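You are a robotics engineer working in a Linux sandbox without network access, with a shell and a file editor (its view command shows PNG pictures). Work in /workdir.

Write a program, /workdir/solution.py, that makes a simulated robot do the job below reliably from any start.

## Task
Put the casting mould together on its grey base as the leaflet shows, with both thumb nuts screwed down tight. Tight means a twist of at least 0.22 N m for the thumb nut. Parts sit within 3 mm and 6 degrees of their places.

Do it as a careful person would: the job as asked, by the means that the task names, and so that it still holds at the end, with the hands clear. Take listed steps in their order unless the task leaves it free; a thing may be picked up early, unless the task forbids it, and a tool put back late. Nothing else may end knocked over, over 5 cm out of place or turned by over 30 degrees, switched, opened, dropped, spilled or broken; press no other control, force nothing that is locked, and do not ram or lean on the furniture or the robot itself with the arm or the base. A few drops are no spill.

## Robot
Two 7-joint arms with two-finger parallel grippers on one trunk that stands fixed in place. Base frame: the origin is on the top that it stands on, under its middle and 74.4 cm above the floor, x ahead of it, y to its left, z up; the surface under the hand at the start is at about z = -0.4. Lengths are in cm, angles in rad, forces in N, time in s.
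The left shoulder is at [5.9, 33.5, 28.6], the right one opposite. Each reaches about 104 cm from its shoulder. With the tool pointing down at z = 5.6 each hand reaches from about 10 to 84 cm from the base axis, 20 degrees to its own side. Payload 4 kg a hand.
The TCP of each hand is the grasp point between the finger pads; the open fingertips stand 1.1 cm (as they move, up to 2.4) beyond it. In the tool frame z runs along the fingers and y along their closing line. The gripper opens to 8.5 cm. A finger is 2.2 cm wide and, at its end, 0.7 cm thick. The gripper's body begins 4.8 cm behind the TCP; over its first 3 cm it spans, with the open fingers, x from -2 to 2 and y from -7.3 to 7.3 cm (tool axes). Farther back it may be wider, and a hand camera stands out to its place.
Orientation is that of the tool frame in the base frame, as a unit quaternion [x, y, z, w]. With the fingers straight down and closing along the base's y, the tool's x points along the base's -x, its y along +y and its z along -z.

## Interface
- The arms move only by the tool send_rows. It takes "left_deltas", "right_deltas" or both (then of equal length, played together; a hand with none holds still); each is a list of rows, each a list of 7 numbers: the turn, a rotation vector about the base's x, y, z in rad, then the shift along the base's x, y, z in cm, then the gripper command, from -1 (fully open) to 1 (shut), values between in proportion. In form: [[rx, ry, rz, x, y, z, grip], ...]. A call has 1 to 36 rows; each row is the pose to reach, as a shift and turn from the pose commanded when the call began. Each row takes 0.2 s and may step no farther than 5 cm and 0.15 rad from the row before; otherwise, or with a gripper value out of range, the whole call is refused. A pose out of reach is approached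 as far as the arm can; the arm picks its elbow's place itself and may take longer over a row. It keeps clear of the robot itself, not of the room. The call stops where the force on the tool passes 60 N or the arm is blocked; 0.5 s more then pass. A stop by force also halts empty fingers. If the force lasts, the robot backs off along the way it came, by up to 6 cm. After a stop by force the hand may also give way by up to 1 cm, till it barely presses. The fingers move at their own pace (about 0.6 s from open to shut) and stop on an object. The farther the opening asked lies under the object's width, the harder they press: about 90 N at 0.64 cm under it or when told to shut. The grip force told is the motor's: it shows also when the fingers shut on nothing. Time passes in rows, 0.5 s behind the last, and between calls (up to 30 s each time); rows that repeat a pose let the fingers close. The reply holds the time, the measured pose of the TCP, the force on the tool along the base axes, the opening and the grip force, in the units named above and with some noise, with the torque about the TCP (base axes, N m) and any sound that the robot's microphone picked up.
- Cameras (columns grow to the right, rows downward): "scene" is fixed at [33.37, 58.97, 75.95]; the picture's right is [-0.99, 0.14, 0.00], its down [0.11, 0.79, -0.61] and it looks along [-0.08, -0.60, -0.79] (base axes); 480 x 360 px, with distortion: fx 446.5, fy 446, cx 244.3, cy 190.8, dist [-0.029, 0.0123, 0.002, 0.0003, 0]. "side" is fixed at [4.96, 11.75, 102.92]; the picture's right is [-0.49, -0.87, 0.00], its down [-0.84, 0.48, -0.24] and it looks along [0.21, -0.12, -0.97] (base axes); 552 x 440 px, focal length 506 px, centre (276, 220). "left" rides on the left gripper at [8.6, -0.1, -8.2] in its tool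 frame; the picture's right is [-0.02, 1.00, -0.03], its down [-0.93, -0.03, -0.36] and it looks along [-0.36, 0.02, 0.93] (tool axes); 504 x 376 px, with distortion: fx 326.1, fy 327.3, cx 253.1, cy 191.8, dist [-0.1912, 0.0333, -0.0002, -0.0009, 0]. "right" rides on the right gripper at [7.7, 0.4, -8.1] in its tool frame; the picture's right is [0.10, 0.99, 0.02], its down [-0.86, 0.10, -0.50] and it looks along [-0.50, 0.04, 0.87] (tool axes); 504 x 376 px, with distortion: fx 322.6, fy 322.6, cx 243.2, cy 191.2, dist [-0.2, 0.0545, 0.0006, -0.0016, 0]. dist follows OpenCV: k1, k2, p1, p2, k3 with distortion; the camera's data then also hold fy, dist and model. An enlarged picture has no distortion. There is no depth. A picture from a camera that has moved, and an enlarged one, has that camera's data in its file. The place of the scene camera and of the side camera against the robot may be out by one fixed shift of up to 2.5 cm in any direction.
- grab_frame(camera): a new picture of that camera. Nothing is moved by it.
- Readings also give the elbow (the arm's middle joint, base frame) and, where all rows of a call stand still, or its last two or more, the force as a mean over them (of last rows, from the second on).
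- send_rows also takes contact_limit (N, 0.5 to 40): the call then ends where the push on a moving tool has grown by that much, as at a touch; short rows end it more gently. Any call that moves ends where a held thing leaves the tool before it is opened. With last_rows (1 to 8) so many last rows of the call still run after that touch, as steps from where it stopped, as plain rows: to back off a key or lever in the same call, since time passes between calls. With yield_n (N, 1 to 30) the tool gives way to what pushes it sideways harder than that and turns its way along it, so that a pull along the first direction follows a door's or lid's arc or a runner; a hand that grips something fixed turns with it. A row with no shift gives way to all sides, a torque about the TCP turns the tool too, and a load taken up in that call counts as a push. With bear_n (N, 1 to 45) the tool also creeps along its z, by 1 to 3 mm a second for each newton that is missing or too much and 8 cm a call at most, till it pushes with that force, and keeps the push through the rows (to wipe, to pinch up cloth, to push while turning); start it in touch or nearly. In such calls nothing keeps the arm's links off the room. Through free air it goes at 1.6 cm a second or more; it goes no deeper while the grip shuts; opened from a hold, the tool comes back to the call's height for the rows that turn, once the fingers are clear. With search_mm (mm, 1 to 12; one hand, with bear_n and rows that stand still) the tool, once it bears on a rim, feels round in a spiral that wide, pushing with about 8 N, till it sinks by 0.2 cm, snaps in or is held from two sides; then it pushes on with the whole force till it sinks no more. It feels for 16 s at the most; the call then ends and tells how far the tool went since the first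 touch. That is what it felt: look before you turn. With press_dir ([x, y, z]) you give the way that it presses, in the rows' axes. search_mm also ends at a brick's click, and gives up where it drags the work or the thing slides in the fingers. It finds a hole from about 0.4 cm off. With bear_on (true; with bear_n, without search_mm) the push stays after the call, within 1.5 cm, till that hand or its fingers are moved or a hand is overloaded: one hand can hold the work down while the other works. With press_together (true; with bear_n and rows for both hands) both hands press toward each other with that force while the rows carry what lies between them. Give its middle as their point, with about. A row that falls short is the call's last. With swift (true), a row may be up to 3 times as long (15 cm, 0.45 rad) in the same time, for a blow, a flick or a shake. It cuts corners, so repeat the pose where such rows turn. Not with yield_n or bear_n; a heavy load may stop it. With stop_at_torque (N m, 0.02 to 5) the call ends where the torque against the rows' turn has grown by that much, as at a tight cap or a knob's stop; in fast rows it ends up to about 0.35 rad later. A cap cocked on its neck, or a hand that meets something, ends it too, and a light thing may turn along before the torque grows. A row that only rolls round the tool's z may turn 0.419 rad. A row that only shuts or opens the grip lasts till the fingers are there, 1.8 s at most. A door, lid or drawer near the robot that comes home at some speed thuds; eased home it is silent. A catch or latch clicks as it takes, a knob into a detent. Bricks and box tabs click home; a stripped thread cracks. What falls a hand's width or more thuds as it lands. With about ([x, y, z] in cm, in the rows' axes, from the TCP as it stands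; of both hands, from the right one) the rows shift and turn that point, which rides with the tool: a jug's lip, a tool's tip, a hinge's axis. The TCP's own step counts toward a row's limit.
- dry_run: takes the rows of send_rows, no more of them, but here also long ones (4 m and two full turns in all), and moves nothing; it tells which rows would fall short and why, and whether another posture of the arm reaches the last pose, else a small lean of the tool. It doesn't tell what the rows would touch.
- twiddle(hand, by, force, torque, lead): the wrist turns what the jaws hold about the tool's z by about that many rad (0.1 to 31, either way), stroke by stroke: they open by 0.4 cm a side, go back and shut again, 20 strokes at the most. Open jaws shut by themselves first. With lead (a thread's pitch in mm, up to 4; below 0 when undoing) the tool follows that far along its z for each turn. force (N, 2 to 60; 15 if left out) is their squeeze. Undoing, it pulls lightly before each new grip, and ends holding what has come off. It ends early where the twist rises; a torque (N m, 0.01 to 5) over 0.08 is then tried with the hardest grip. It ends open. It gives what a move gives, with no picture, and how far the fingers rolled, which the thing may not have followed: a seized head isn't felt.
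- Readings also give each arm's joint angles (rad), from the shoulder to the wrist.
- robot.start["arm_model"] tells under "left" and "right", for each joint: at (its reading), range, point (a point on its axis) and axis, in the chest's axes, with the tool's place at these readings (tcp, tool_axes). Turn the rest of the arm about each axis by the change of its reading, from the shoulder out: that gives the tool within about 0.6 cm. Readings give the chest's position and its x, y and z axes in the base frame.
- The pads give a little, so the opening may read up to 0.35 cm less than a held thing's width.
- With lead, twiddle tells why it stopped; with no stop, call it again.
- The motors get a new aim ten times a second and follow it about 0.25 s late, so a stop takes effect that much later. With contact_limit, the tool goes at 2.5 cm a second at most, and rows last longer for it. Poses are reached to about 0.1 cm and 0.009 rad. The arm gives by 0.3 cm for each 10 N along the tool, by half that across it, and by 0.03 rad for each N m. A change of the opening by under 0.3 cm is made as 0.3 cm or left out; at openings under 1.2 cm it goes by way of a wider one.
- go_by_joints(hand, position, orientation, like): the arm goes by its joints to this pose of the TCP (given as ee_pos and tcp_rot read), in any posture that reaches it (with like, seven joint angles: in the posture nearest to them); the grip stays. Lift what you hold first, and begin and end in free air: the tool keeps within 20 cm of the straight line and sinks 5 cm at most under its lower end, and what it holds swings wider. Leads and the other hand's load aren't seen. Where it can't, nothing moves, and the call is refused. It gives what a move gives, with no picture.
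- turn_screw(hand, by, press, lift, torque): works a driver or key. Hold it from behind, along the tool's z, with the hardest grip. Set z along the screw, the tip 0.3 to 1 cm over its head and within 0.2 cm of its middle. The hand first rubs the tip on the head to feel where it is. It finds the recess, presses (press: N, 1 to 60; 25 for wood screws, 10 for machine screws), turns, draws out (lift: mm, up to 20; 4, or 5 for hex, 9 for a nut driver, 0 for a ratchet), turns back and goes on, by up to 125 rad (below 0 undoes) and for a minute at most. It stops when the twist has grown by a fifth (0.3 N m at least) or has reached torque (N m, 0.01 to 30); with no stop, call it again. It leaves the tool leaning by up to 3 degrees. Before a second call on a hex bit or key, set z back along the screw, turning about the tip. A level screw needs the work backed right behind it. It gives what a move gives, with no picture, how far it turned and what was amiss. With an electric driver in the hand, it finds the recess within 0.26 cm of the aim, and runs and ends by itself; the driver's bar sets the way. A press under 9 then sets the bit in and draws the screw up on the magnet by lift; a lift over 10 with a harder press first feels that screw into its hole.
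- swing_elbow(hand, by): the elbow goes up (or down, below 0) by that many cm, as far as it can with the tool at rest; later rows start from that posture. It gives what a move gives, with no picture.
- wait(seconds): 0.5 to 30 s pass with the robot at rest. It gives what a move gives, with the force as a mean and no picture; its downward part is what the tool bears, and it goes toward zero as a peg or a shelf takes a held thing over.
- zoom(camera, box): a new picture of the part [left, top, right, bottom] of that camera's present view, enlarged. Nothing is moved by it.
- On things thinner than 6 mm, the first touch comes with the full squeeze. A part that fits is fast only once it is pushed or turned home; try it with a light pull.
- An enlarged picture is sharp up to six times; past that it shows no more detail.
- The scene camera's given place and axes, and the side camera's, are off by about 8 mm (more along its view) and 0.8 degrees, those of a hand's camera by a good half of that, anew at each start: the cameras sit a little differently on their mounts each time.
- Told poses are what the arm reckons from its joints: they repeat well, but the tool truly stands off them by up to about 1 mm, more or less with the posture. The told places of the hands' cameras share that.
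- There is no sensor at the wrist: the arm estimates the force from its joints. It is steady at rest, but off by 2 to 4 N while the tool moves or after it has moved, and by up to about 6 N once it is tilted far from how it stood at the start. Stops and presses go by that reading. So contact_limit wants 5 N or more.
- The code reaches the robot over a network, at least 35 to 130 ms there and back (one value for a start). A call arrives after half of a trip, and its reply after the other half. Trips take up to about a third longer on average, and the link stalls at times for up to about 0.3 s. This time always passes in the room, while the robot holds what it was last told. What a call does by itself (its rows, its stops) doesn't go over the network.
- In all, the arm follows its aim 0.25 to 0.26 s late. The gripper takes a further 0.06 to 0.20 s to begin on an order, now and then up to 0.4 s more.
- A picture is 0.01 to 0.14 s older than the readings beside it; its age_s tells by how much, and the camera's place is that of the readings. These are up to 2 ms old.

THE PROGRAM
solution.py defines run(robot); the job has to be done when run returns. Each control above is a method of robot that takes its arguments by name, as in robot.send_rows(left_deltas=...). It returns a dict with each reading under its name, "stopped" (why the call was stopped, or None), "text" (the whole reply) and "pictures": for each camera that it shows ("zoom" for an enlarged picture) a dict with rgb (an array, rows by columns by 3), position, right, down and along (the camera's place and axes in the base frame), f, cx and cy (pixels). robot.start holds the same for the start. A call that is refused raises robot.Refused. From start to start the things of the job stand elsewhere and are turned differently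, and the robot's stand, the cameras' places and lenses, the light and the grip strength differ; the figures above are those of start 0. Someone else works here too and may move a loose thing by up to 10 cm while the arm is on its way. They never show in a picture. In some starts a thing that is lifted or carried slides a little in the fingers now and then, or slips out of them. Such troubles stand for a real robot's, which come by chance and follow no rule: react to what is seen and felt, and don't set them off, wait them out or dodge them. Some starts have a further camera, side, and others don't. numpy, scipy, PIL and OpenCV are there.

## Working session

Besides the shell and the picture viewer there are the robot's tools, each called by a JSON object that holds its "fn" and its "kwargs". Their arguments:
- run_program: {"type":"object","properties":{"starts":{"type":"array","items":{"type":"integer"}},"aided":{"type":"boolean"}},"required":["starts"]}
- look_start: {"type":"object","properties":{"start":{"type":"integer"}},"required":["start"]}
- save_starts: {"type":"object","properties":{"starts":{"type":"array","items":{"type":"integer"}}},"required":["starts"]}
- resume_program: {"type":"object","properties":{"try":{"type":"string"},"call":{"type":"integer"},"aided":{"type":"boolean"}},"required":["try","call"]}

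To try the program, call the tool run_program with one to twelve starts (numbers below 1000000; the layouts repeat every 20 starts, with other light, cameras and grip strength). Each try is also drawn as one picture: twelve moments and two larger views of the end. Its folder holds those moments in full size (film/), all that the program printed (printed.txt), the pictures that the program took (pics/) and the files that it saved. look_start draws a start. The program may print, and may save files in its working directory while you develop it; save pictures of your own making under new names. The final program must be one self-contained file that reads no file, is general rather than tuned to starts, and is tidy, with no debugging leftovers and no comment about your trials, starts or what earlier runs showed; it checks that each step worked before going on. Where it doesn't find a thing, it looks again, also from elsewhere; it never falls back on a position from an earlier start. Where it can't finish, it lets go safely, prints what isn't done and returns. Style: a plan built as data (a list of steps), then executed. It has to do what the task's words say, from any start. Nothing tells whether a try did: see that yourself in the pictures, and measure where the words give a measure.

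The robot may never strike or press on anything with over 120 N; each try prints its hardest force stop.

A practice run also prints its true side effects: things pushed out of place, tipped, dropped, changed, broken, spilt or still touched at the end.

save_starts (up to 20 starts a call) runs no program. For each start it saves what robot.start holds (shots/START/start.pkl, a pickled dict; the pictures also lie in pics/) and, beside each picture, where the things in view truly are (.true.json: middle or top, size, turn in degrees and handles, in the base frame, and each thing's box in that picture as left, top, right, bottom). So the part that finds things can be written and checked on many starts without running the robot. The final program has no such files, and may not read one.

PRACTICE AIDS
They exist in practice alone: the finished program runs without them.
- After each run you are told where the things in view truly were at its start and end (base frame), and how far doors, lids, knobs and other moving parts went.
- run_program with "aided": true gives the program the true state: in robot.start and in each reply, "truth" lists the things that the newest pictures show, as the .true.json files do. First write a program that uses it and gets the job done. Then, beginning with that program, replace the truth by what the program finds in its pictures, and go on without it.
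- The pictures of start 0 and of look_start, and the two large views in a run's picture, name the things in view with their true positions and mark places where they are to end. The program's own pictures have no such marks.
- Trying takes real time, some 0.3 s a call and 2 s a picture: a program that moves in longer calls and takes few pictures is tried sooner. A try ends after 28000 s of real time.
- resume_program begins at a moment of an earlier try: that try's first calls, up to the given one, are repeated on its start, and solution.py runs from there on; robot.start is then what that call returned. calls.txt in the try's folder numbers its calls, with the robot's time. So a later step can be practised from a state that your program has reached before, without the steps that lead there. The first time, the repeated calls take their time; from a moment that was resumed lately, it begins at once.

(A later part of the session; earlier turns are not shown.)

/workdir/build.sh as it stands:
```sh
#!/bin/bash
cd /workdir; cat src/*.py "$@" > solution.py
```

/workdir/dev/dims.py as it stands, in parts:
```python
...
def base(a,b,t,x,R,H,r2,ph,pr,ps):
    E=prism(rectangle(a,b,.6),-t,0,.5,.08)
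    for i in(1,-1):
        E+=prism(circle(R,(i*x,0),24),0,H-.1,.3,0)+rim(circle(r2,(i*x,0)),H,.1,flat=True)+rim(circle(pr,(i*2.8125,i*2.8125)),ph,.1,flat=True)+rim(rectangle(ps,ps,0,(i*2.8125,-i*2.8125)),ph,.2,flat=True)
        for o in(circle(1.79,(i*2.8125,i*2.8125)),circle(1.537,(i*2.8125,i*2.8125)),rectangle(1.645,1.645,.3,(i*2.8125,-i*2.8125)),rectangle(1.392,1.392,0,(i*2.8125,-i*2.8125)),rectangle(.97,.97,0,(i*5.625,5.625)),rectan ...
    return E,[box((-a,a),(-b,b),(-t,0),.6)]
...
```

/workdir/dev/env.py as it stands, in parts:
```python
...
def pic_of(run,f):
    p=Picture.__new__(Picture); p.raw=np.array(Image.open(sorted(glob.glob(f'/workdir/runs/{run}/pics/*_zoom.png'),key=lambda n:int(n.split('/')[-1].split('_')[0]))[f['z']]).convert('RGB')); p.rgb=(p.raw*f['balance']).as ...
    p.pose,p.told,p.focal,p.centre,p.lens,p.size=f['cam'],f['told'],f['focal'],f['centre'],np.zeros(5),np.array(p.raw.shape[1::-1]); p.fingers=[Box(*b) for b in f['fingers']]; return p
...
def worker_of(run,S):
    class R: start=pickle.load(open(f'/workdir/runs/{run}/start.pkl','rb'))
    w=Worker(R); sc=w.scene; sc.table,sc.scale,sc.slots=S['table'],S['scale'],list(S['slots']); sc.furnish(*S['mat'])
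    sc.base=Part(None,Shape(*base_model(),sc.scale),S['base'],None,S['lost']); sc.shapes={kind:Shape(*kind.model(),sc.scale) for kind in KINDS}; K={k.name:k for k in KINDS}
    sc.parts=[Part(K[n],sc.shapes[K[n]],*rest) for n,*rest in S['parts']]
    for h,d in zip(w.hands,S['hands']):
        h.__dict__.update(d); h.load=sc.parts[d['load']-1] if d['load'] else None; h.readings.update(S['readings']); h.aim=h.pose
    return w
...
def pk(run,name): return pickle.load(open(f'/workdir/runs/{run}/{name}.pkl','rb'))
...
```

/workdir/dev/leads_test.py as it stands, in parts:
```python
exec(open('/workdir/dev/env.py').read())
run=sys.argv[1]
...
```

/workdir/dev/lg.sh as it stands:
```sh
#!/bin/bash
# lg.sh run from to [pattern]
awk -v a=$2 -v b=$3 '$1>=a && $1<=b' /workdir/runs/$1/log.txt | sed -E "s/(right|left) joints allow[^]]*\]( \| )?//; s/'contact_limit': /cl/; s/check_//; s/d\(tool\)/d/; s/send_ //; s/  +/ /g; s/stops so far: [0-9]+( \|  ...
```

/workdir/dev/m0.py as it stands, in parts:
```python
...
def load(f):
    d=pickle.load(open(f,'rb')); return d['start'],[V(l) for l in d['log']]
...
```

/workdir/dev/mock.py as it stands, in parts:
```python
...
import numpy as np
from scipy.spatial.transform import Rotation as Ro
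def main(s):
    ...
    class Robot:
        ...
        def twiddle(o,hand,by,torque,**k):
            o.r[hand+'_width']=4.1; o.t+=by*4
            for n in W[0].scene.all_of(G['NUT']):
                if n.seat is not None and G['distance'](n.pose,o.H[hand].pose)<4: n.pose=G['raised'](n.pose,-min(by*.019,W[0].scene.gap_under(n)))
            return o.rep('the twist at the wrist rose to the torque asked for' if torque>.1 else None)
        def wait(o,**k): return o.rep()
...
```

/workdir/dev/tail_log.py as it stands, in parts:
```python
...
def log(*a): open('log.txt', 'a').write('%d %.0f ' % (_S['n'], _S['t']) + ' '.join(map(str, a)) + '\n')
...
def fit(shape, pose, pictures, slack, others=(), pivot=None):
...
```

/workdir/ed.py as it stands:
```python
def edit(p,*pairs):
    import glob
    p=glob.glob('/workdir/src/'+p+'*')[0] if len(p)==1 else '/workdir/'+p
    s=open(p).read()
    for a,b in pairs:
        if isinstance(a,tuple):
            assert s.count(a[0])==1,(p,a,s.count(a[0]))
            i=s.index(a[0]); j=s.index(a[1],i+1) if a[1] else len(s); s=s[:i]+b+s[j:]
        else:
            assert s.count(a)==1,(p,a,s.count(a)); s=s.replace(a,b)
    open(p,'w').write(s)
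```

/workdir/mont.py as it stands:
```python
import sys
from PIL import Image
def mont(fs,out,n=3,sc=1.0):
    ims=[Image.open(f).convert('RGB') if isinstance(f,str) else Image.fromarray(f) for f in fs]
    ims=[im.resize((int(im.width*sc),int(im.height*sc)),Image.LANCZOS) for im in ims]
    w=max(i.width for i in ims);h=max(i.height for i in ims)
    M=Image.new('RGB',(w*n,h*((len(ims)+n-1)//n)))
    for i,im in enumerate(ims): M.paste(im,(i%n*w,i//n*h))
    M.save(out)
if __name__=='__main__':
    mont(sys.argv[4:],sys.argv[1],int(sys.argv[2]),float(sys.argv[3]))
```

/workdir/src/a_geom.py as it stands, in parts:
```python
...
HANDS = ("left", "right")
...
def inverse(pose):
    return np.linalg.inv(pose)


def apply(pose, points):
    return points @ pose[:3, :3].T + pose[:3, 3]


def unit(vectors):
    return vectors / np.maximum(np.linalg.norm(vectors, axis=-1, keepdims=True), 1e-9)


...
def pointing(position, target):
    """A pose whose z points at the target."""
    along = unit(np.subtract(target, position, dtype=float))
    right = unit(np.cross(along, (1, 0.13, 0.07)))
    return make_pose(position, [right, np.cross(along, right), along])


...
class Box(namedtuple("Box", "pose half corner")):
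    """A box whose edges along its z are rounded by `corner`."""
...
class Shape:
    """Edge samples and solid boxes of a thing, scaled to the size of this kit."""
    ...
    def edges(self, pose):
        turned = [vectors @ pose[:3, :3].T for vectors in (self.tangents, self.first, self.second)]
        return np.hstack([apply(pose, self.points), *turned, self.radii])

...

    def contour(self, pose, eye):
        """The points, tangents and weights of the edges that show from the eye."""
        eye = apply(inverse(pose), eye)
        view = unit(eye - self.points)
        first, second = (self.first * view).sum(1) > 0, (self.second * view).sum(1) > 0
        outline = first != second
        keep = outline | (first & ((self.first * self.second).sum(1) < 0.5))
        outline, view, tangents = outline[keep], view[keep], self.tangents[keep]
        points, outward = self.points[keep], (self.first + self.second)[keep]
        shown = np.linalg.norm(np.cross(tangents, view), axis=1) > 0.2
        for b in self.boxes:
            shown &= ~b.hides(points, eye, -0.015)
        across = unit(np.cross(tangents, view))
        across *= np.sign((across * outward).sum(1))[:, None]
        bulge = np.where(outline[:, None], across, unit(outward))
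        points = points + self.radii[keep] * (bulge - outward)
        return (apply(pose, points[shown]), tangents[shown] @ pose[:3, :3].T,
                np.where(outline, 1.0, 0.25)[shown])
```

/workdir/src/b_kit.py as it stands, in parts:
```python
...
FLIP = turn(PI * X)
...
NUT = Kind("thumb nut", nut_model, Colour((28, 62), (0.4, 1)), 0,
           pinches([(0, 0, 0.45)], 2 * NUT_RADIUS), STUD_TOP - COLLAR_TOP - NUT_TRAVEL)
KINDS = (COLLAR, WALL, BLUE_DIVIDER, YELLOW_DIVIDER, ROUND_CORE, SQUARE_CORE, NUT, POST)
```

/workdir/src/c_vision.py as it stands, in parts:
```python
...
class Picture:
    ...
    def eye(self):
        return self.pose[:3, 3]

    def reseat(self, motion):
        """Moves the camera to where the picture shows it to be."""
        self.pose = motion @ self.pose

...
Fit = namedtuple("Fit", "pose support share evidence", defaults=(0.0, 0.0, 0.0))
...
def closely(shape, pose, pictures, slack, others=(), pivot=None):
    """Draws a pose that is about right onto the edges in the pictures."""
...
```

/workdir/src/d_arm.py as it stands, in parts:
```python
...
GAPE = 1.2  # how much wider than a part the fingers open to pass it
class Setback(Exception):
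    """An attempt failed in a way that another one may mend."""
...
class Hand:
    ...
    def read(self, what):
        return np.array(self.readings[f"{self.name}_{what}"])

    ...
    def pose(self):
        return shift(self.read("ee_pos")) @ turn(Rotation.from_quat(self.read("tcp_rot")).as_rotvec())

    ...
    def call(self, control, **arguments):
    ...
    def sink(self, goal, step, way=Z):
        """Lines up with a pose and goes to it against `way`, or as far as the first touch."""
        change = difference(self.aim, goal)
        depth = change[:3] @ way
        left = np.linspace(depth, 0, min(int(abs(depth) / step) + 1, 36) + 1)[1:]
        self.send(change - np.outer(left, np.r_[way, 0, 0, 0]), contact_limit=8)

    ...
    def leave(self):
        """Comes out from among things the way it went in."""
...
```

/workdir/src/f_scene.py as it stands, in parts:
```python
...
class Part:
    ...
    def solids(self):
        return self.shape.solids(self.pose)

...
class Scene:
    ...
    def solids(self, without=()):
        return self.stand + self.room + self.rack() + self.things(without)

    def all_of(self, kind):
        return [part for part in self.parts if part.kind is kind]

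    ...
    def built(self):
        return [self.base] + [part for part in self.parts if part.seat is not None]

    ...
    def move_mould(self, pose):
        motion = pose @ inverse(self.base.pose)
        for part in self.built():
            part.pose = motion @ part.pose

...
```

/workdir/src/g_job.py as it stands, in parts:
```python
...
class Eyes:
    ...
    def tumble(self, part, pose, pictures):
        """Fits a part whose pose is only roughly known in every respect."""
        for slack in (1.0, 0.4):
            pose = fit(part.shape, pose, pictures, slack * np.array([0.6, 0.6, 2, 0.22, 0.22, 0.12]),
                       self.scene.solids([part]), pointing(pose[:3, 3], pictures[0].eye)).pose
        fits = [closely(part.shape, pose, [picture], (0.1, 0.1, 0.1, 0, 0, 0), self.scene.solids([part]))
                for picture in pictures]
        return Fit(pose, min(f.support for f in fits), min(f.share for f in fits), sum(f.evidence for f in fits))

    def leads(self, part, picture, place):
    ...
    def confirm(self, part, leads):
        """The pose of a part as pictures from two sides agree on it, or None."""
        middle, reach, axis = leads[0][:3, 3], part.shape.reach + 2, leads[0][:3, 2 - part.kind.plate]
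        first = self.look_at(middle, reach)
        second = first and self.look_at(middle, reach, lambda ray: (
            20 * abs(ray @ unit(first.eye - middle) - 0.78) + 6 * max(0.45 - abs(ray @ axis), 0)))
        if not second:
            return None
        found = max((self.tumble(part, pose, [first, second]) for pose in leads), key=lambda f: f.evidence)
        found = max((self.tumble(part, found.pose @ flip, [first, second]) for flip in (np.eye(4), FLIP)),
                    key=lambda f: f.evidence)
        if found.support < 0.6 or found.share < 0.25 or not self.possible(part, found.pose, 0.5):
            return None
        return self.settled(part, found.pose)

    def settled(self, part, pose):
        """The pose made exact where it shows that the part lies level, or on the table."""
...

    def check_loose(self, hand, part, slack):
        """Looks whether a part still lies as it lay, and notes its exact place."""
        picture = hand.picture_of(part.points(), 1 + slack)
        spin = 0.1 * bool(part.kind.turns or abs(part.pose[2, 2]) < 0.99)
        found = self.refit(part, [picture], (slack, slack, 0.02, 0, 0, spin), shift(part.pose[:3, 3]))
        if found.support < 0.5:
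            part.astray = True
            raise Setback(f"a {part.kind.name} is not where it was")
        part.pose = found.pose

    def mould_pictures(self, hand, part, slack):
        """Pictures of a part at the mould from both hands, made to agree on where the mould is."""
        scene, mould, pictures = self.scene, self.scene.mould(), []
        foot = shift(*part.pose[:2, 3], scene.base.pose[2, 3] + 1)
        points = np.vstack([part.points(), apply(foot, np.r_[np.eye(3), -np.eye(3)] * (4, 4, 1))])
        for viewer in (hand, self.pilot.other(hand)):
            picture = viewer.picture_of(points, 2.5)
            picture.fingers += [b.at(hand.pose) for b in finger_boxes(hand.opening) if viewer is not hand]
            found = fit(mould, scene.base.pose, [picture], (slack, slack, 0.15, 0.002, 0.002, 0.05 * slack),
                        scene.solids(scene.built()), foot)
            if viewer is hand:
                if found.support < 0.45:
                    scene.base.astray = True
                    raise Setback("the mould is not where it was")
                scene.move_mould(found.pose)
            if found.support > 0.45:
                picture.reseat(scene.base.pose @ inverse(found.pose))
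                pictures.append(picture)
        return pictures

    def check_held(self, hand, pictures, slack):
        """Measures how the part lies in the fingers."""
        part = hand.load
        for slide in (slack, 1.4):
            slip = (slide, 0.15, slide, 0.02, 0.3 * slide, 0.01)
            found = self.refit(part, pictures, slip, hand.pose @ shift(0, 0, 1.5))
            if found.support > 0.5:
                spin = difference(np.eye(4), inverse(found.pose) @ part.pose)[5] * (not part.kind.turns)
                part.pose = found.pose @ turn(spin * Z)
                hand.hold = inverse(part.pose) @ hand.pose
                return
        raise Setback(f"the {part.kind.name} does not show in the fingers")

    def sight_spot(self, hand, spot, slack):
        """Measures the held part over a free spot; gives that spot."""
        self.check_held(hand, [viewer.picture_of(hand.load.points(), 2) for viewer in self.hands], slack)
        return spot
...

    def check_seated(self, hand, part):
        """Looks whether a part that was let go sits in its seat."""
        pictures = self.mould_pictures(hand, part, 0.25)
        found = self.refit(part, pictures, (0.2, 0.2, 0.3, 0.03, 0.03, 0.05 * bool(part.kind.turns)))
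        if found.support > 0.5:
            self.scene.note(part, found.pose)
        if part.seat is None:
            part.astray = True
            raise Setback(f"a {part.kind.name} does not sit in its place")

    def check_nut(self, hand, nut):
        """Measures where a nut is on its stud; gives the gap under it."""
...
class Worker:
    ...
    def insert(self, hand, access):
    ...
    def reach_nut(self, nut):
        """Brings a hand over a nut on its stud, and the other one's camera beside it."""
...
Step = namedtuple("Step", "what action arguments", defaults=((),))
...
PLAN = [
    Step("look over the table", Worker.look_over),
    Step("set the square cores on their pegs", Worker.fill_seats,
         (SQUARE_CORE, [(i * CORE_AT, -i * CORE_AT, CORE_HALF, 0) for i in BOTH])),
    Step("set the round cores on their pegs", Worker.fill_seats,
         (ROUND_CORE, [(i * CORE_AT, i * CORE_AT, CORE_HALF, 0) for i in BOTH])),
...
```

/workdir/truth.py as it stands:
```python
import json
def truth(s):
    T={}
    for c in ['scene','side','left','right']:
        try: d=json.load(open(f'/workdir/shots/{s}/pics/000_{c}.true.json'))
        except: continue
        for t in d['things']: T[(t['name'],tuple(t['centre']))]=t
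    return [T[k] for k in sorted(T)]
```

View /workdir/v/a.png

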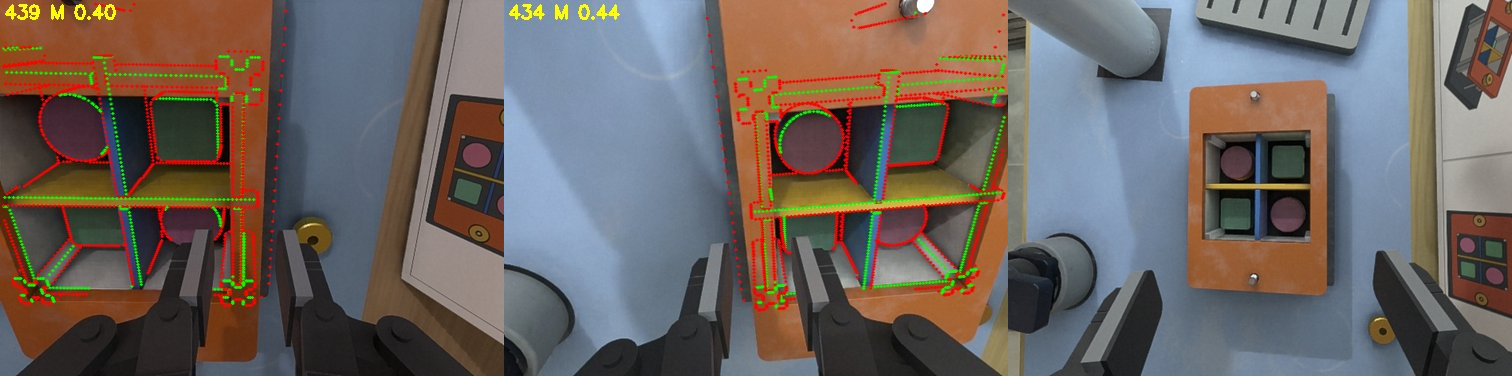

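```bash
cd /workdir && for s in 3 4; do dev/lg.sh 018_start$s 440 700 "twidd|NUTGAP|SETB" 330 | sed -E "s/'lead[^}]*//; s/the twist at the wrist //; s/ F [-0-9,]+ w [0-9.]+ g 0 T [-0-9.,]+//; s/cpu.*//; s/([0-9]\.[0-9]{3})[0-9]+/\1/" | paste -sd' ' | fold -w 4000; done; cd runs/018_start0; python3 ../../mont.py ../../v/a.png 3 1 $(ls o0441*) $(ls o0454* | tail -2) $(ls o0475*) $(ls o0536* | tail -2)
```

```text
461 799 L twidd {'by': 6.283, 'torque': 0.07, } -> 27.09,11.14,11.35 fingers rolled: 6.283 | strokes: 3 487 877 R twidd {'by': 6.283, 'torque': 0.07, } -> 25.04,30.52,11.30 fingers rolled: 6.283 | strokes: 3 496 893 NUTGAP 0.604  498 959 R twidd {'by': 27.404, 'torque': 0.07, } -> 25.06,30.54,11.01 fingers rolled: 13.963 | strokes: 5 500 959 NUTGAP 0.313  502 1021 R twidd {'by': 13.251, 'torque': 0.07, } -> 25.05,30.48,10.62 fingers rolled: 12.566 | strokes: 5 504 1021 NUTGAP 0.057  511 1034 NUTGAP 0.619  513 1099 R twidd {'by': 28.112, 'torque': 0.07, } -> 27.17,11.08,10.94 fingers rolled: 13.788 | strokes: 5 515 1099 NUTGAP 0.404  517 1161 R twidd {'by': 17.688, 'torque': 0.07, } -> 27.08,11.03,10.74 fingers rolled: 12.566 | strokes: 5 519 1161 NUTGAP 0.241  521 1202 R twidd {'by': 9.760, 'torque': 0.07, } -> 27.04,11.03,10.75 fingers rolled: 4.276 | strokes: 4 | stopped: rose to the torque asked for 523 1202 NUTGAP 0.095  525 1216 R twidd {'by': 2.687, 'torque': 0.07, } -> 27.20,11.07,10.66 fingers rolled: 0.035 | strokes: 2 | stopped: rose to the torque asked for 527 1216 NUTGAP 0.079  532 1223 NUTGAP -0.002  534 1239 R twidd {'by': 12.0, 'torque': 0.12, } -> 27.22,10.95,10.59 fingers rolled: 0.035 | strokes: 2 | stopped: rose to the torque asked for 536 1239 NUTGAP -0.022  543 1254 NUTGAP 0.025  545 1287 R twidd {'by': 12.0, 'torque': 0.12, } -> 25.01,30.51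,10.56 fingers rolled: 3.316 | strokes: 4 | stopped: rose to the torque asked for 547 1287 NUTGAP -0.019  553 1295 NUTGAP 0.000  555 1315 R twidd {'by': 12.0, 'torque': 0.35, } -> 25.06,30.52,10.58 fingers rolled: 0.82 | strokes: 2 | stopped: rose to the torque asked for 557 1315 NUTGAP -0.016  562 1321 NUTGAP 0.016  564 1337 R twidd {'by': 12.0, 'torque': 0.35, } -> 27.14,11.06,10.58 fingers rolled: 0.0 | strokes: 2 | stopped: rose to the torque asked for 566 1337 NUTGAP 0.029 
503 855 L twidd {'by': 6.283, 'torque': 0.07, } -> 27.82,-2.87,11.75 fingers rolled: 6.283 | strokes: 3 552 995 R twidd {'by': 6.283, 'torque': 0.07, } -> 25.81,17.04,11.72 fingers rolled: 6.283 | strokes: 4 560 1002 NUTGAP 0.547  562 1069 R twidd {'by': 23.983, 'torque': 0.07, } -> 25.85,17.02,11.22 fingers rolled: 15.359 | strokes: 6 564 1069 NUTGAP 0.455  566 1131 R twidd {'by': 19.610, 'torque': 0.07, } -> 25.88,17.07,11.19 fingers rolled: 12.392 | strokes: 5 568 1131 NUTGAP 0.001  575 1147 NUTGAP 0.587  577 1217 R twidd {'by': 25.858, 'torque': 0.07, } -> 27.76,-2.92,11.19 fingers rolled: 15.882 | strokes: 6 579 1217 NUTGAP 0.353  581 1279 R twidd {'by': 14.806, 'torque': 0.07, } -> 27.63,-2.85,11.22 fingers rolled: 8.465 | strokes: 5 | stopped: rose to the torque asked for 583 1279 NUTGAP 0.092  585 1293 R twidd {'by': 2.479, 'torque': 0.07, } -> 27.70,-2.96,11.12 fingers rolled: 0.035 | strokes: 2 | stopped: rose to the torque asked for 587 1293 NUTGAP 0.088  587 1293 SETBACK a thumb nut does not go down 594 1306 NUTGAP 0.087  596 1321 R twidd {'by': 2.216, 'torque': 0.07, } -> 27.73,-2.86,11.32 fingers rolled: 0.035 | strokes: 2 | stopped: rose to the torque asked for 598 1321 NUTGAP 0.075  604 1329 NUTGAP 0.063  606 1350 R twidd {'by': 12.0, 'torque': 0.12, } -> 27.71,-2.95,11.19 fingers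 rolled: 1.204 | strokes: 3 | stopped: rose to the torque asked for 608 1350 NUTGAP 0.051  617 1368 NUTGAP -0.011  619 1383 R twidd {'by': 12.0, 'torque': 0.12, } -> 25.96,17.06,11.18 fingers rolled: 0.0 | strokes: 2 | stopped: rose to the torque asked for 621 1383 NUTGAP -0.074  628 1393 NUTGAP 0.010  630 1411 R twidd {'by': 12.0, 'torque': 0.35, } -> 27.71,-2.89,11.02 fingers rolled: 0.471 | strokes: 2 | stopped: rose to the torque asked for 632 1411 NUTGAP 0.073  640 1424 NUTGAP -0.009  642 1440 R twidd {'by': 12.0, 'torque': 0.35, } -> 25.84,17.07,11.16 fingers rolled: 0.0 | strokes: 2 | stopped: rose to the torque asked for 644 1440 NUTGAP -0.020 
```

View /workdir/v/a.png

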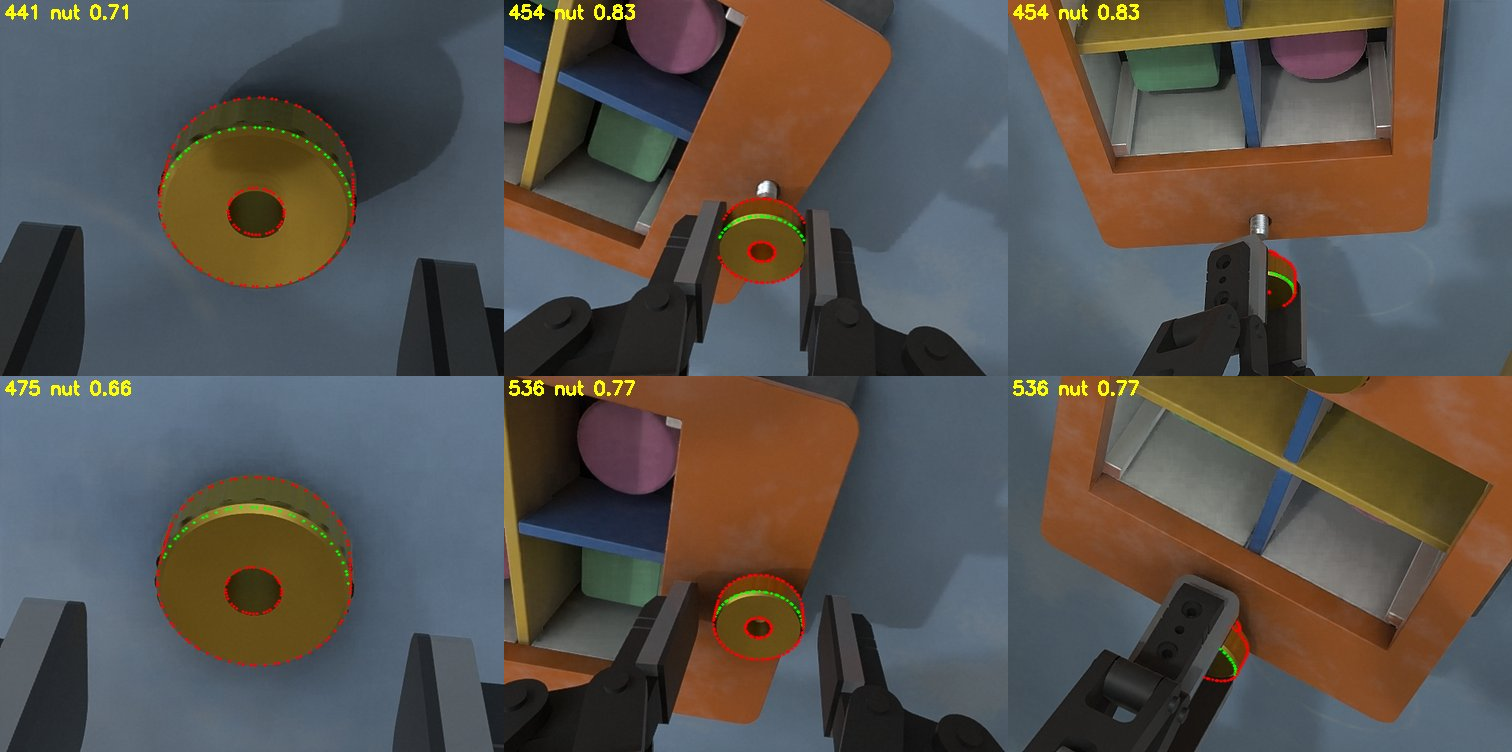

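```bash
cd /workdir && ls runs/018_start0/snap_* | sed 's/.*snap_//' | sort -n | tail -4; cat > dev/tail_x.py <<'E'


RESUME = ('018_start0', 555)
def _probe(w):
    w.hands[0].call('wait', seconds=30)
    for tq in (0.25, 0.35, 0.45, 0.45, 0.6, 0.8, 1.0, 1.3):
        for i, nut in enumerate(w.scene.all_of(NUT)):
            g = w.reach_nut(nut); gap = w.eyes.check_nut(g.hand, nut); h = g.hand; h.width = g.width
            h.sink(nut.pose @ g.grip, 0.3)
            r = h.call('twiddle', hand=h.name, by=3.0, torque=tq, lead=1.15); h.asked = h.width + GAPE
            print(i, tq, '%.2f' % gap, r.get('fingers rolled'), (r['stopped'] or '')[-22:], r.get('heard', ''))
            h.leave()
    print([k for k in r if not k.startswith(HANDS)])
PLAN.insert(-1, Step('probe', _probe))
E
./build.sh dev/tail_log.py dev/tail_x.py; sed -n 553,557p runs/018_start0/calls.txt; dev/lg.sh 018_start0 553 557 . 80
```

```text
493.pkl
519.pkl
538.pkl
556.pkl
553 1232.9 s zoom
554 1233.2 s zoom
555 1235.0 s send_rows
556 1235.8 s send_rows
557 1238.0 s go_by_joints
553 1233 fit r M 0.83/0.42 d -1,5,6 -1,0,0
554 1233 fit l M 0.87/0.35 d -3,-1,-11 -0,-3,-2
554 1233 fit nut nut 0.70/1.00 d -0,1,2 -0,0,0
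554 1233 NUTGAP -0.007 cpu 0.7
555 1235 R 4x -0.00,-0.00,3.14 -> 28.18,16.51,13.04 F 1,-0,-2 w 4.08 g 0 
556 1236 R 1x -0.10,0.15,0.98 -> 28.06,16.68,14.06 F 1,-2,-2 w 4.08 g 0 
557 1238 R go_by -> 30.00,-0.91,14.00 F -1,-0,-2 w 4.08 g 0 q 0.96,0.43,0.04,1.9
```

```bash
cd /workdir && sed -i 's/555/556/' dev/tail_x.py && cat >> dev/tail_x.py <<'E'
PLAN[:] = [s for s in PLAN if 'snug' not in s.what]
E
./build.sh dev/tail_log.py dev/tail_x.py
```

```text
(no output)
```

{"fn": "resume_program", "kwargs": {"try": "018_start0", "call": 556}}

```text
start 0: the program ran to its end; ended at 1739 s after 106 calls; force stops 0; side effects: none; picture: runs/019_start0/film.png
truly, at the start (base frame, cm): mould base middle [29.0, 7.9, 3.9], turned -84.0 degrees; round core middle [43.8, -4.0, 0.7], turned 135.0 degrees; corner post middle [24.9, -46.3, 2.5], turned 35.0 degrees; square core middle [31.2, -39.7, 0.7], turned -107.0 degrees; corner post middle [44.0, -13.3, 2.5], turned 122.0 degrees; square core middle [35.8, -6.3, 0.7], turned 2.0 degrees; corner post middle [19.6, -43.9, 2.5], turned 98.0 degrees; round core middle [45.4, 10.4, 0.7], turned 158.0 degrees; corner post middle [14.2, -0.3, 2.5], turned 147.0 degrees; mould wall middle [23.6, 32.0, 2.7], turned 75.0 degrees; mould wall middle [26.8, 31.1, 2.7], turned 75.0 degrees; mould wall middle [30.0, 30.3, 2.7], turned 75.0 degrees; mould wall middle [33.2, 29.4, 2.7], turned 75.0 degrees; blue divider middle [39.7, 27.6, 2.7], turned 75.0 degrees; yellow divider middle [36.4, 28.5, 2.7], turned 75.0 degrees; pouring collar middle [22.2, -21.3, 0.1], turned -76.0 degrees
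truly, at the end (base frame, cm): mould base middle [29.0, 7.9, 3.9], turned -84.0 degrees; round core middle [32.1, 5.4, 2.7], turned 141.0 degrees; corner post middle [35.2, 2.9, 3.4], turned 6.0 degrees; square core middle [31.5, 11.0, 2.7], turned -84.0 degrees; corner post middle [34.1, 14.1, 3.4], turned -174.0 degrees; square core middle [26.5, 4.8, 2.7], turned 6.0 degrees; corner post middle [22.8, 12.9, 3.4], turned -84.0 degrees; round core middle [25.9, 10.4, 2.7], turned 164.0 degrees; corner post middle [24.0, 1.7, 3.4], turned -174.0 degrees; mould wall middle [34.7, 8.6, 4.0], turned 96.0 degrees; mould wall middle [23.4, 7.3, 4.0], turned 96.0 degrees; mould wall middle [29.7, 2.3, 4.0], turned 6.0 degrees; mould wall middle [28.5, 13.5, 4.0], turned 6.0 degrees; blue divider middle [29.1, 7.9, 4.0], turned 96.0 degrees; yellow divider middle [29.1, 7.9, 4.0], turned 6.0 degrees; pouring collar middle [28.9, 7.8, 6.8], turned -84.0 degrees
probe: the right arm refused send_rows: row 1 steps farther than a row can; nothing moved
0 0.25 -0.03 0.0 o the torque asked for 
probe: the right arm refused send_rows: row 1 steps farther than a row can; nothing moved
probe: the right arm refused send_rows: row 1 steps farther than a row can; nothing moved
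probe: the right arm refused send_rows: row 1 steps farther than a row can; nothing moved
probe: the right arm refused send_rows: row 1 steps farther than a row can; nothing moved
probe: the right arm refused send_rows: row 1 steps farther than a row can; nothing moved
probe: the right arm refused send_rows: row 1 steps farther than a row can; nothing moved
probe: the right arm refused send_rows: row 1 steps farther than a row can; nothing moved
probe: the right arm refused send_rows: row 1 steps farther than a row can; nothing moved
probe: the right arm refused send_rows: row 1 steps farther than a row can; nothing moved
probe: the right arm refused send_rows: row 1 steps farther than a row can; nothing moved
probe: the right arm refused send_rows: row 1 steps farther than a row can; nothing moved
Not done: probe; take the hands clear
```

```bash
cd /workdir && sed -i 's/h.sink(nut.pose @ g.grip, 0.3)/h.sink(shift((nut.pose @ g.grip)[:3, 3]) @ turn(yaw_of(h.pose @ DOWN) * Z) @ DOWN, 0.3)/' dev/tail_x.py && ./build.sh dev/tail_log.py dev/tail_x.py
```

```text
(no output)
```

{"fn": "resume_program", "kwargs": {"try": "018_start0", "call": 556}}

```text
start 0: the program ran to its end; ended at 1696 s after 147 calls; force stops 0; side effects: none; picture: runs/020_start0/film.png
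truly, at the start (base frame, cm): mould base middle [29.0, 7.9, 3.9], turned -84.0 degrees; round core middle [43.8, -4.0, 0.7], turned 135.0 degrees; corner post middle [24.9, -46.3, 2.5], turned 35.0 degrees; square core middle [31.2, -39.7, 0.7], turned -107.0 degrees; corner post middle [44.0, -13.3, 2.5], turned 122.0 degrees; square core middle [35.8, -6.3, 0.7], turned 2.0 degrees; corner post middle [19.6, -43.9, 2.5], turned 98.0 degrees; round core middle [45.4, 10.4, 0.7], turned 158.0 degrees; corner post middle [14.2, -0.3, 2.5], turned 147.0 degrees; mould wall middle [23.6, 32.0, 2.7], turned 75.0 degrees; mould wall middle [26.8, 31.1, 2.7], turned 75.0 degrees; mould wall middle [30.0, 30.3, 2.7], turned 75.0 degrees; mould wall middle [33.2, 29.4, 2.7], turned 75.0 degrees; blue divider middle [39.7, 27.6, 2.7], turned 75.0 degrees; yellow divider middle [36.4, 28.5, 2.7], turned 75.0 degrees; pouring collar middle [22.2, -21.3, 0.1], turned -76.0 degrees
truly, at the end (base frame, cm): mould base middle [29.0, 7.9, 3.9], turned -84.0 degrees; round core middle [32.1, 5.4, 2.7], turned 141.0 degrees; corner post middle [35.2, 2.9, 3.4], turned 6.0 degrees; square core middle [31.5, 11.0, 2.7], turned -84.0 degrees; corner post middle [34.1, 14.1, 3.4], turned -174.0 degrees; square core middle [26.5, 4.8, 2.7], turned 5.0 degrees; corner post middle [22.8, 12.9, 3.4], turned -84.0 degrees; round core middle [25.9, 10.4, 2.7], turned 164.0 degrees; corner post middle [23.9, 1.7, 3.4], turned -174.0 degrees; mould wall middle [34.7, 8.5, 4.0], turned 96.0 degrees; mould wall middle [23.4, 7.3, 4.0], turned 96.0 degrees; mould wall middle [29.6, 2.3, 4.0], turned 6.0 degrees; mould wall middle [28.5, 13.5, 4.0], turned 6.0 degrees; blue divider middle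 [29.1, 7.9, 4.0], turned 96.0 degrees; yellow divider middle [29.1, 7.9, 4.0], turned 6.0 degrees; pouring collar middle [29.0, 7.8, 6.8], turned -84.0 degrees
0 0.25 -0.01 0.0 o the torque asked for 
1 0.25 -0.01 0.017 o the torque asked for 
0 0.35 0.00 0.017 o the torque asked for 
1 0.35 -0.01 0.175 o the torque asked for 
0 0.45 0.04 0.0 o the torque asked for 
1 0.45 -0.02 0.017 o the torque asked for 
0 0.45 0.01 0.157 o the torque asked for 
1 0.45 -0.01 0.0 o the torque asked for 
0 0.6 0.00 0.017 o the torque asked for 
1 0.6 -0.03 0.157 o the torque asked for 
0 0.8 -0.00 0.0 o the torque asked for 
1 0.8 -0.05 0.017 o the torque asked for 
0 1.0 0.01 0.0 o the torque asked for 
1 1.0 -0.06 0.017 o the torque asked for 
0 1.3 0.01 0.244 o the torque asked for 
1 1.3 -0.05 3.002  
['stopped', 'text', 't', 'chest position', 'chest axes', 'fingers rolled', 'strokes', 'pictures']
The mould is put together, with both thumb nuts tight.
```

```bash
cd /workdir && cat > dev/t.py <<'E'
exec(open('/workdir/dev/env.py').read())
from scipy.spatial import KDTree
K={k.name:k for k in KINDS}
import collections
R=collections.defaultdict(list)
for run in ['018_start%d'%s for s in (0,1,2,3,4,6)]:
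    F=pk(run,'fits'); cache={}
    for f in F:
        if f['fn'] not in ('check_loose','check_held','check_seated') or K[f['name']].reversible or f['n']>600: continue
        k=K[f['name']]
        if k not in cache:
            sh=Shape(*k.model(),f['scale']); e=sh.edges(np.eye(4)); cache[k]=Shape(e[KDTree(apply(FLIP,e[:,:3])).query(e[:,:3])[0]>0.2],sh.boxes)
        P=[pic_of(run,p) for p in f['pics']]; O=[Box(*b) for b in f['others']]
        a,b=[closely(cache[k],p,P,(.03,.03,.03,0,0,0),O) for p in (f['pose'],f['pose']@FLIP)]
        d=a.share*(a.support-.3)-b.share*(b.support-.3); R[k.name,f['fn']].append(d)
        if d<0.05: print(run,f['n'],k.name,f['fn'],'%.2f/%.2f %.2f/%.2f -> %.2f'%(a.support,a.share,b.support,b.share,d))
for k,v in R.items(): print(k,len(v),np.percentile(v,(0,10,50)))
E
python3 dev/t.py
```

```text
018_start1 344 mould wall check_loose 0.00/0.00 0.00/0.00 -> 0.00
018_start2 284 mould wall check_loose 0.55/0.86 0.96/0.64 -> -0.21
018_start2 325 mould wall check_loose 0.00/0.00 0.91/1.00 -> -0.61
018_start2 328 mould wall check_loose 0.91/0.52 0.80/0.85 -> -0.10
018_start2 340 mould wall check_held 0.46/1.00 0.95/1.00 -> -0.49
018_start2 358 mould wall check_held 0.00/1.00 0.98/1.00 -> -0.98
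018_start2 361 mould wall check_held 0.00/1.00 0.97/1.00 -> -0.97
018_start2 366 mould wall check_held 0.12/1.00 0.93/1.00 -> -0.82
018_start2 372 mould wall check_seated 0.15/0.88 0.57/1.00 -> -0.40
018_start4 289 mould wall check_held 0.00/0.00 0.46/0.84 -> -0.14
018_start4 292 mould wall check_held 0.00/0.00 0.42/0.84 -> -0.10
018_start4 386 mould wall check_loose 0.39/0.84 0.96/0.57 -> -0.31
018_start6 339 mould wall check_loose 0.90/0.84 0.77/1.00 -> 0.03
('square core', 'check_loose') 24 [0.124 0.194 0.3  ]
('square core', 'check_held') 24 [0.084 0.121 0.227]
('square core', 'check_seated') 12 [0.202 0.203 0.278]
('round core', 'check_loose') 24 [0.125 0.258 0.3  ]
('round core', 'check_held') 25 [0.175 0.192 0.275]
('round core', 'check_seated') 12 [0.225 0.238 0.287]
('mould wall', 'check_loose') 52 [-0.614  0.035  0.636]
('mould wall', 'check_held') 52 [-0.983 -0.087  0.571]
('mould wall', 'check_seated') 24 [-0.401  0.292  0.467]
('blue divider', 'check_loose') 12 [0.229 0.234 0.37 ]
('blue divider', 'check_held') 47 [0.312 0.399 0.523]
('blue divider', 'check_seated') 5 [0.327 0.373 0.46 ]
('yellow divider', 'check_loose') 10 [0.171 0.202 0.329]
('yellow divider', 'check_held') 10 [0.445 0.525 0.618]
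('yellow divider', 'check_seated') 5 [0.342 0.376 0.473]
('thumb nut', 'check_loose') 14 [0.54  0.581 0.652]
('thumb nut', 'check_held') 16 [0.51  0.518 0.569]
('thumb nut', 'check_seated') 6 [0.632 0.636 0.709]
```

```bash
cd /workdir && cat > dev/t.py <<'E'
exec(open('/workdir/dev/env.py').read())
from scipy.spatial import KDTree
K={k.name:k for k in KINDS}
import collections
R=collections.defaultdict(list)
def score(k,T,pose,P,O):
    out=0
    for p in P:
        f=closely(T,pose,[p],(.03,.03,.03,0,0,0),O)
        out+=f.evidence*(unit(p.eye-pose[:3,3])@pose[:3,1])**2 if k.plate else f.evidence
    return out
def tell(k,s):
    sh=Shape(*k.model(),s); e=sh.edges(np.eye(4)); return Shape(e[KDTree(apply(FLIP,e[:,:3])).query(e[:,:3])[0]>0.2],sh.boxes)
for run in ['018_start%d'%s for s in (0,1,2,3,4,6)]:
    F=pk(run,'fits'); cache={}
    for f in F:
        if f['fn'] not in ('check_loose','check_held','check_seated') or K[f['name']].reversible or f['n']>600: continue
        k=K[f['name']]
        if k not in cache: cache[k]=tell(k,f['scale'])
        P=[pic_of(run,p) for p in f['pics']]; O=[Box(*b) for b in f['others']]
        a,b=[score(k,cache[k],p,P,O) for p in (f['pose'],f['pose']@FLIP)]
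        d=a-b; R[k.name,f['fn']].append(d)
        if d<0.0: print(run,f['n'],k.name,f['fn'],'%.2f %.2f'%(a,b))
    for f in glob.glob(f'/workdir/runs/{run}/confirm_*'):
        D=pickle.load(open(f,'rb'))
        if D['result'] is None: continue
        w=worker_of(run,D['state']); part=w.scene.parts[D['part']]; P=[pic_of(run,p) for p in D['pics']]
        for lead in D['leads']:
            r=w.eyes.tumble(part,lead,P); print('confirm',r.pose[2,:3],r.pose[:3,3],np.array(r[1:]),[round(score(part.kind,cache[part.kind],p,P,w.scene.solids([part])),1) for p in (r.pose,r.pose@FLIP)])
for k,v in R.items(): print(k,len(v),np.percentile(v,(0,10,25,50)))
E
python3 dev/t.py
```

```text
018_start2 284 mould wall check_loose 0.00 0.00
018_start2 325 mould wall check_loose 0.00 0.00
018_start2 328 mould wall check_loose 0.00 0.00
018_start2 340 mould wall check_held -0.00 0.00
018_start2 358 mould wall check_held -6.86 5.57
018_start2 361 mould wall check_held -6.24 4.89
018_start2 366 mould wall check_held -4.70 4.43
018_start2 372 mould wall check_seated -4.57 2.24
confirm [ 0.012 -0.027  1.   ] [26.878 32.048  2.088] [ 0.601  0.657 64.   ] [np.float64(-0.9), np.float64(-0.2)]
confirm [ 0.005 -0.139  0.99 ] [26.467 31.985  2.019] [ 0.53   0.608 39.875] [np.float64(-0.2), np.float64(0.0)]
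018_start4 386 mould wall check_loose -0.00 0.00
confirm [ 0.002 -0.178  0.984] [16.757 29.15   2.991] [  0.906   0.65  101.5  ] [np.float64(3.1), np.float64(-1.4)]
confirm [ 0.129 -0.002  0.992] [16.327 28.767  3.03 ] [ 0.438  0.666 22.125] [np.float64(1.9), np.float64(-0.9)]
('square core', 'check_loose') 24 [16.5 20.1 24.5 25.5]
('square core', 'check_held') 24 [16.5  20.8  24.25 27.75]
('square core', 'check_seated') 12 [20.5  20.9  25.25 40.  ]
('round core', 'check_loose') 24 [13.   18.3  19.75 20.  ]
('round core', 'check_held') 25 [15. 19. 20. 20.]
('round core', 'check_seated') 12 [17.    19.35  23.625 27.5  ]
('mould wall', 'check_loose') 52 [-0.002  0.     0.     0.   ]
('mould wall', 'check_held') 52 [-12.426   1.914   3.637   9.078]
('mould wall', 'check_seated') 24 [-6.81   2.297  2.855  4.792]
('blue divider', 'check_loose') 12 [0.    0.    0.001 0.002]
('blue divider', 'check_held') 47 [ 8.036 10.187 11.008 13.78 ]
('blue divider', 'check_seated') 5 [6.089 6.901 8.12  9.309]
('yellow divider', 'check_loose') 10 [0.    0.    0.    0.002]
('yellow divider', 'check_held') 10 [30.051 37.856 39.827 43.296]
('yellow divider', 'check_seated') 5 [13.828 14.234 14.842 15.226]
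('thumb nut', 'check_loose') 14 [35.5   39.413 41.656 45.062]
('thumb nut', 'check_held') 16 [57.375 62.438 65.938 71.375]
('thumb nut', 'check_seated') 6 [79.5   80.812 83.719 92.375]
```

```bash
cd /workdir && PYTHONPATH=. python3 - <<'E'
from ed import edit
edit('a',("from scipy.spatial.transform","from scipy.spatial import KDTree\nfrom scipy.spatial.transform"),
("""    def contour(self, pose, eye):""",'''    def unlike(self, pose):
        """The shape with only those edges that it would not have at another pose."""
        apart = KDTree(apply(pose, self.points)).query(self.points)[0] > 0.2
        return Shape(self.edges(np.eye(4))[apart], self.boxes)

    def contour(self, pose, eye):'''))
edit('g',
("""        fits = [closely(part.shape, pose, [picture], (0.1, 0.1, 0.1, 0, 0, 0), self.scene.solids([part]))
                for picture in pictures]
        return Fit(pose, min(f.support for f in fits), min(f.share for f in fits), sum(f.evidence for f in fits))
""",'''        fits = [self.snap(part, pose, picture) for picture in pictures]
        return Fit(pose, min(f.support for f in fits), min(f.share for f in fits), sum(f.evidence for f in fits))

    def snap(self, part, pose, picture):
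        """Fits a part to one picture, by no more than a camera's place may be out."""
        return fit(part.shape, pose, [picture], (0.25, 0.25, 0.2, 0, 0, 0.01), self.scene.solids([part]),
                   pointing(pose[:3, 3], picture.eye))

    def way_up(self, part, pose, pictures):
        """How much the pictures speak for a pose, and against the same one turned over."""
        if part.kind.reversible:
            return 0
        telling, solids, total = part.shape.unlike(FLIP), self.scene.solids([part]), 0
        for picture in pictures:
            seen = self.snap(part, pose, picture).pose
            one, other = (closely(telling, way, [picture], (0.03, 0.03, 0.03, 0, 0, 0), solids).evidence
                          for way in (seen, seen @ FLIP))
            face_on = unit(apply(inverse(pose), picture.eye))[1] ** 2
            total += (one - other) * (face_on if part.kind.plate else 0.2)
        return total
'''),
("""        return self.settled(part, found.pose)
""","""        overturned = self.way_up(part, found.pose, [first, second]) < 0
        return self.settled(part, found.pose @ FLIP if overturned else found.pose)
"""),
("""                        scene.solids(scene.built()), foot)
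            if viewer is hand:
                if found.support < 0.45:
                    scene.base.astray = True
                    raise Setback("the mould is not where it was")
                scene.move_mould(found.pose)
            if found.support > 0.45:
                picture.reseat(scene.base.pose @ inverse(found.pose))
                pictures.append(picture)
        return pictures
""","""                        scene.solids(scene.built()) + part.solids() * part.astray, foot)
            if found.support > 0.45:
                if not pictures:
                    scene.move_mould(found.pose)
                picture.reseat(scene.base.pose @ inverse(found.pose))
                pictures.append(picture)
        if not pictures:
            scene.base.astray = True
            raise Setback("the mould is not where it was")
        return pictures
"""),
("""                hand.hold = inverse(part.pose) @ hand.pose
                return
        raise Setback(f"the {part.kind.name} does not show in the fingers")
""","""                hand.hold = inverse(part.pose) @ hand.pose
                if self.way_up(part, part.pose, pictures) < -2:
                    hand.hold = FLIP @ hand.hold
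                    raise Setback(f"the {part.kind.name} is upside down in the fingers")
                return
        raise Setback(f"the {part.kind.name} does not show in the fingers")
"""))
E
cat > dev/confirm_test.py <<'E'
exec(open('/workdir/dev/env.py').read())
for run in sys.argv[1:]:
    run,_,only=run.partition(':')
    for f in sorted(glob.glob(f'/workdir/runs/{run}/confirm_{only or "*"}.pkl'),key=lambda f:int(f.split('_')[-1][:-4])):
        D=pickle.load(open(f,'rb')); w=worker_of(run,D['state']); part=w.scene.parts[D['part']]; P=[pic_of(run,p) for p in D['pics']]
        if len(P)<2: continue
        it=iter(P); w.eyes.look_at=lambda *a:next(it); r=w.eyes.confirm(part,D['leads'])
        print(run,f.split('_')[-1][:-4],part.kind.name,'was',None if D['result'] is None else D['result'][2,:3].round(2),'now',None if r is None else (r[:3,3].round(1),r[2,:3].round(2),np.round(w.eyes.tumble(part,r,P)[1:],2),'%.1f'%w.eyes.way_up(part,r,P)))
E
python3 dev/confirm_test.py 018_start2 018_start4
```

```text
018_start2 322 mould wall was [ 0.  0. -1.] now (array([26.9, 32. ,  2.1]), array([ 0., -0.,  1.]), array([ 0.72,  0.65, 76.75]), '2.0')
018_start4 376 mould wall was None now None
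018_start4 380 mould wall was [ 0.   -0.18  0.98] now (array([16.8, 29.1,  3. ]), array([ 0.  , -0.18,  0.98]), array([  0.92,   0.64, 105.  ]), '3.9')
```

```bash
cd /workdir && dev/lg.sh 018_start4 518 552 "held|SINK| M " 100 | paste -sd'|' | sed 's/fit //g'; cat > dev/sinks.py <<'E'
import sys,re
for run in sys.argv[1:]:
    out=[];name=None
    for l in open(f'/workdir/runs/{run}/log.txt'):
        w=l.split()
        if 'check_held' in l: name=w[4]
        if 'check_loose' in l or 'check_nut' in l: name=None
        if len(w)>3 and w[2]=='SINK' and name:
            z=float(w[3].split(',')[2])
            if z>45: out.append(f'{w[0]}:{name[:4]}{z-30:.0f}')
    print(run,' '.join(out))
E
python3 dev/sinks.py 018_start{0,1,3,4,6}
```

```text
522 902 held nut 0.60/1.00 d -6,1,10 -2,-27,1|525 905 held nut 0.57/1.00 d 1,-4,4 2,-6,-3|527 908 SINK -1,-4,28 F 2,-1,7|537 923 SINK 1,1,-2 F 2,1,2|545 952 r M 0.92/0.36 d 3,-3,2 -2,0,-2|546 952 l M 0.88/0.48 d -3,-6,-0 0,-1,1|546 952 held nut 0.81/0.83 d -2,1,0 -1,-25,-0|548 953 r M 0.90/0.28 d -1,-3,-1 -1,0,1|549 953 l M 0.86/0.38 d -1,-6,-1 0,-1,-1|549 953 held nut 0.78/0.83 d -3,-2,2 1,-3,0|551 957 SINK -0,4,27 F 0,0,5
018_start0 121:core77
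018_start1 
018_start3 169:post111 455:nut24
018_start4 321:wall33
018_start6 
```

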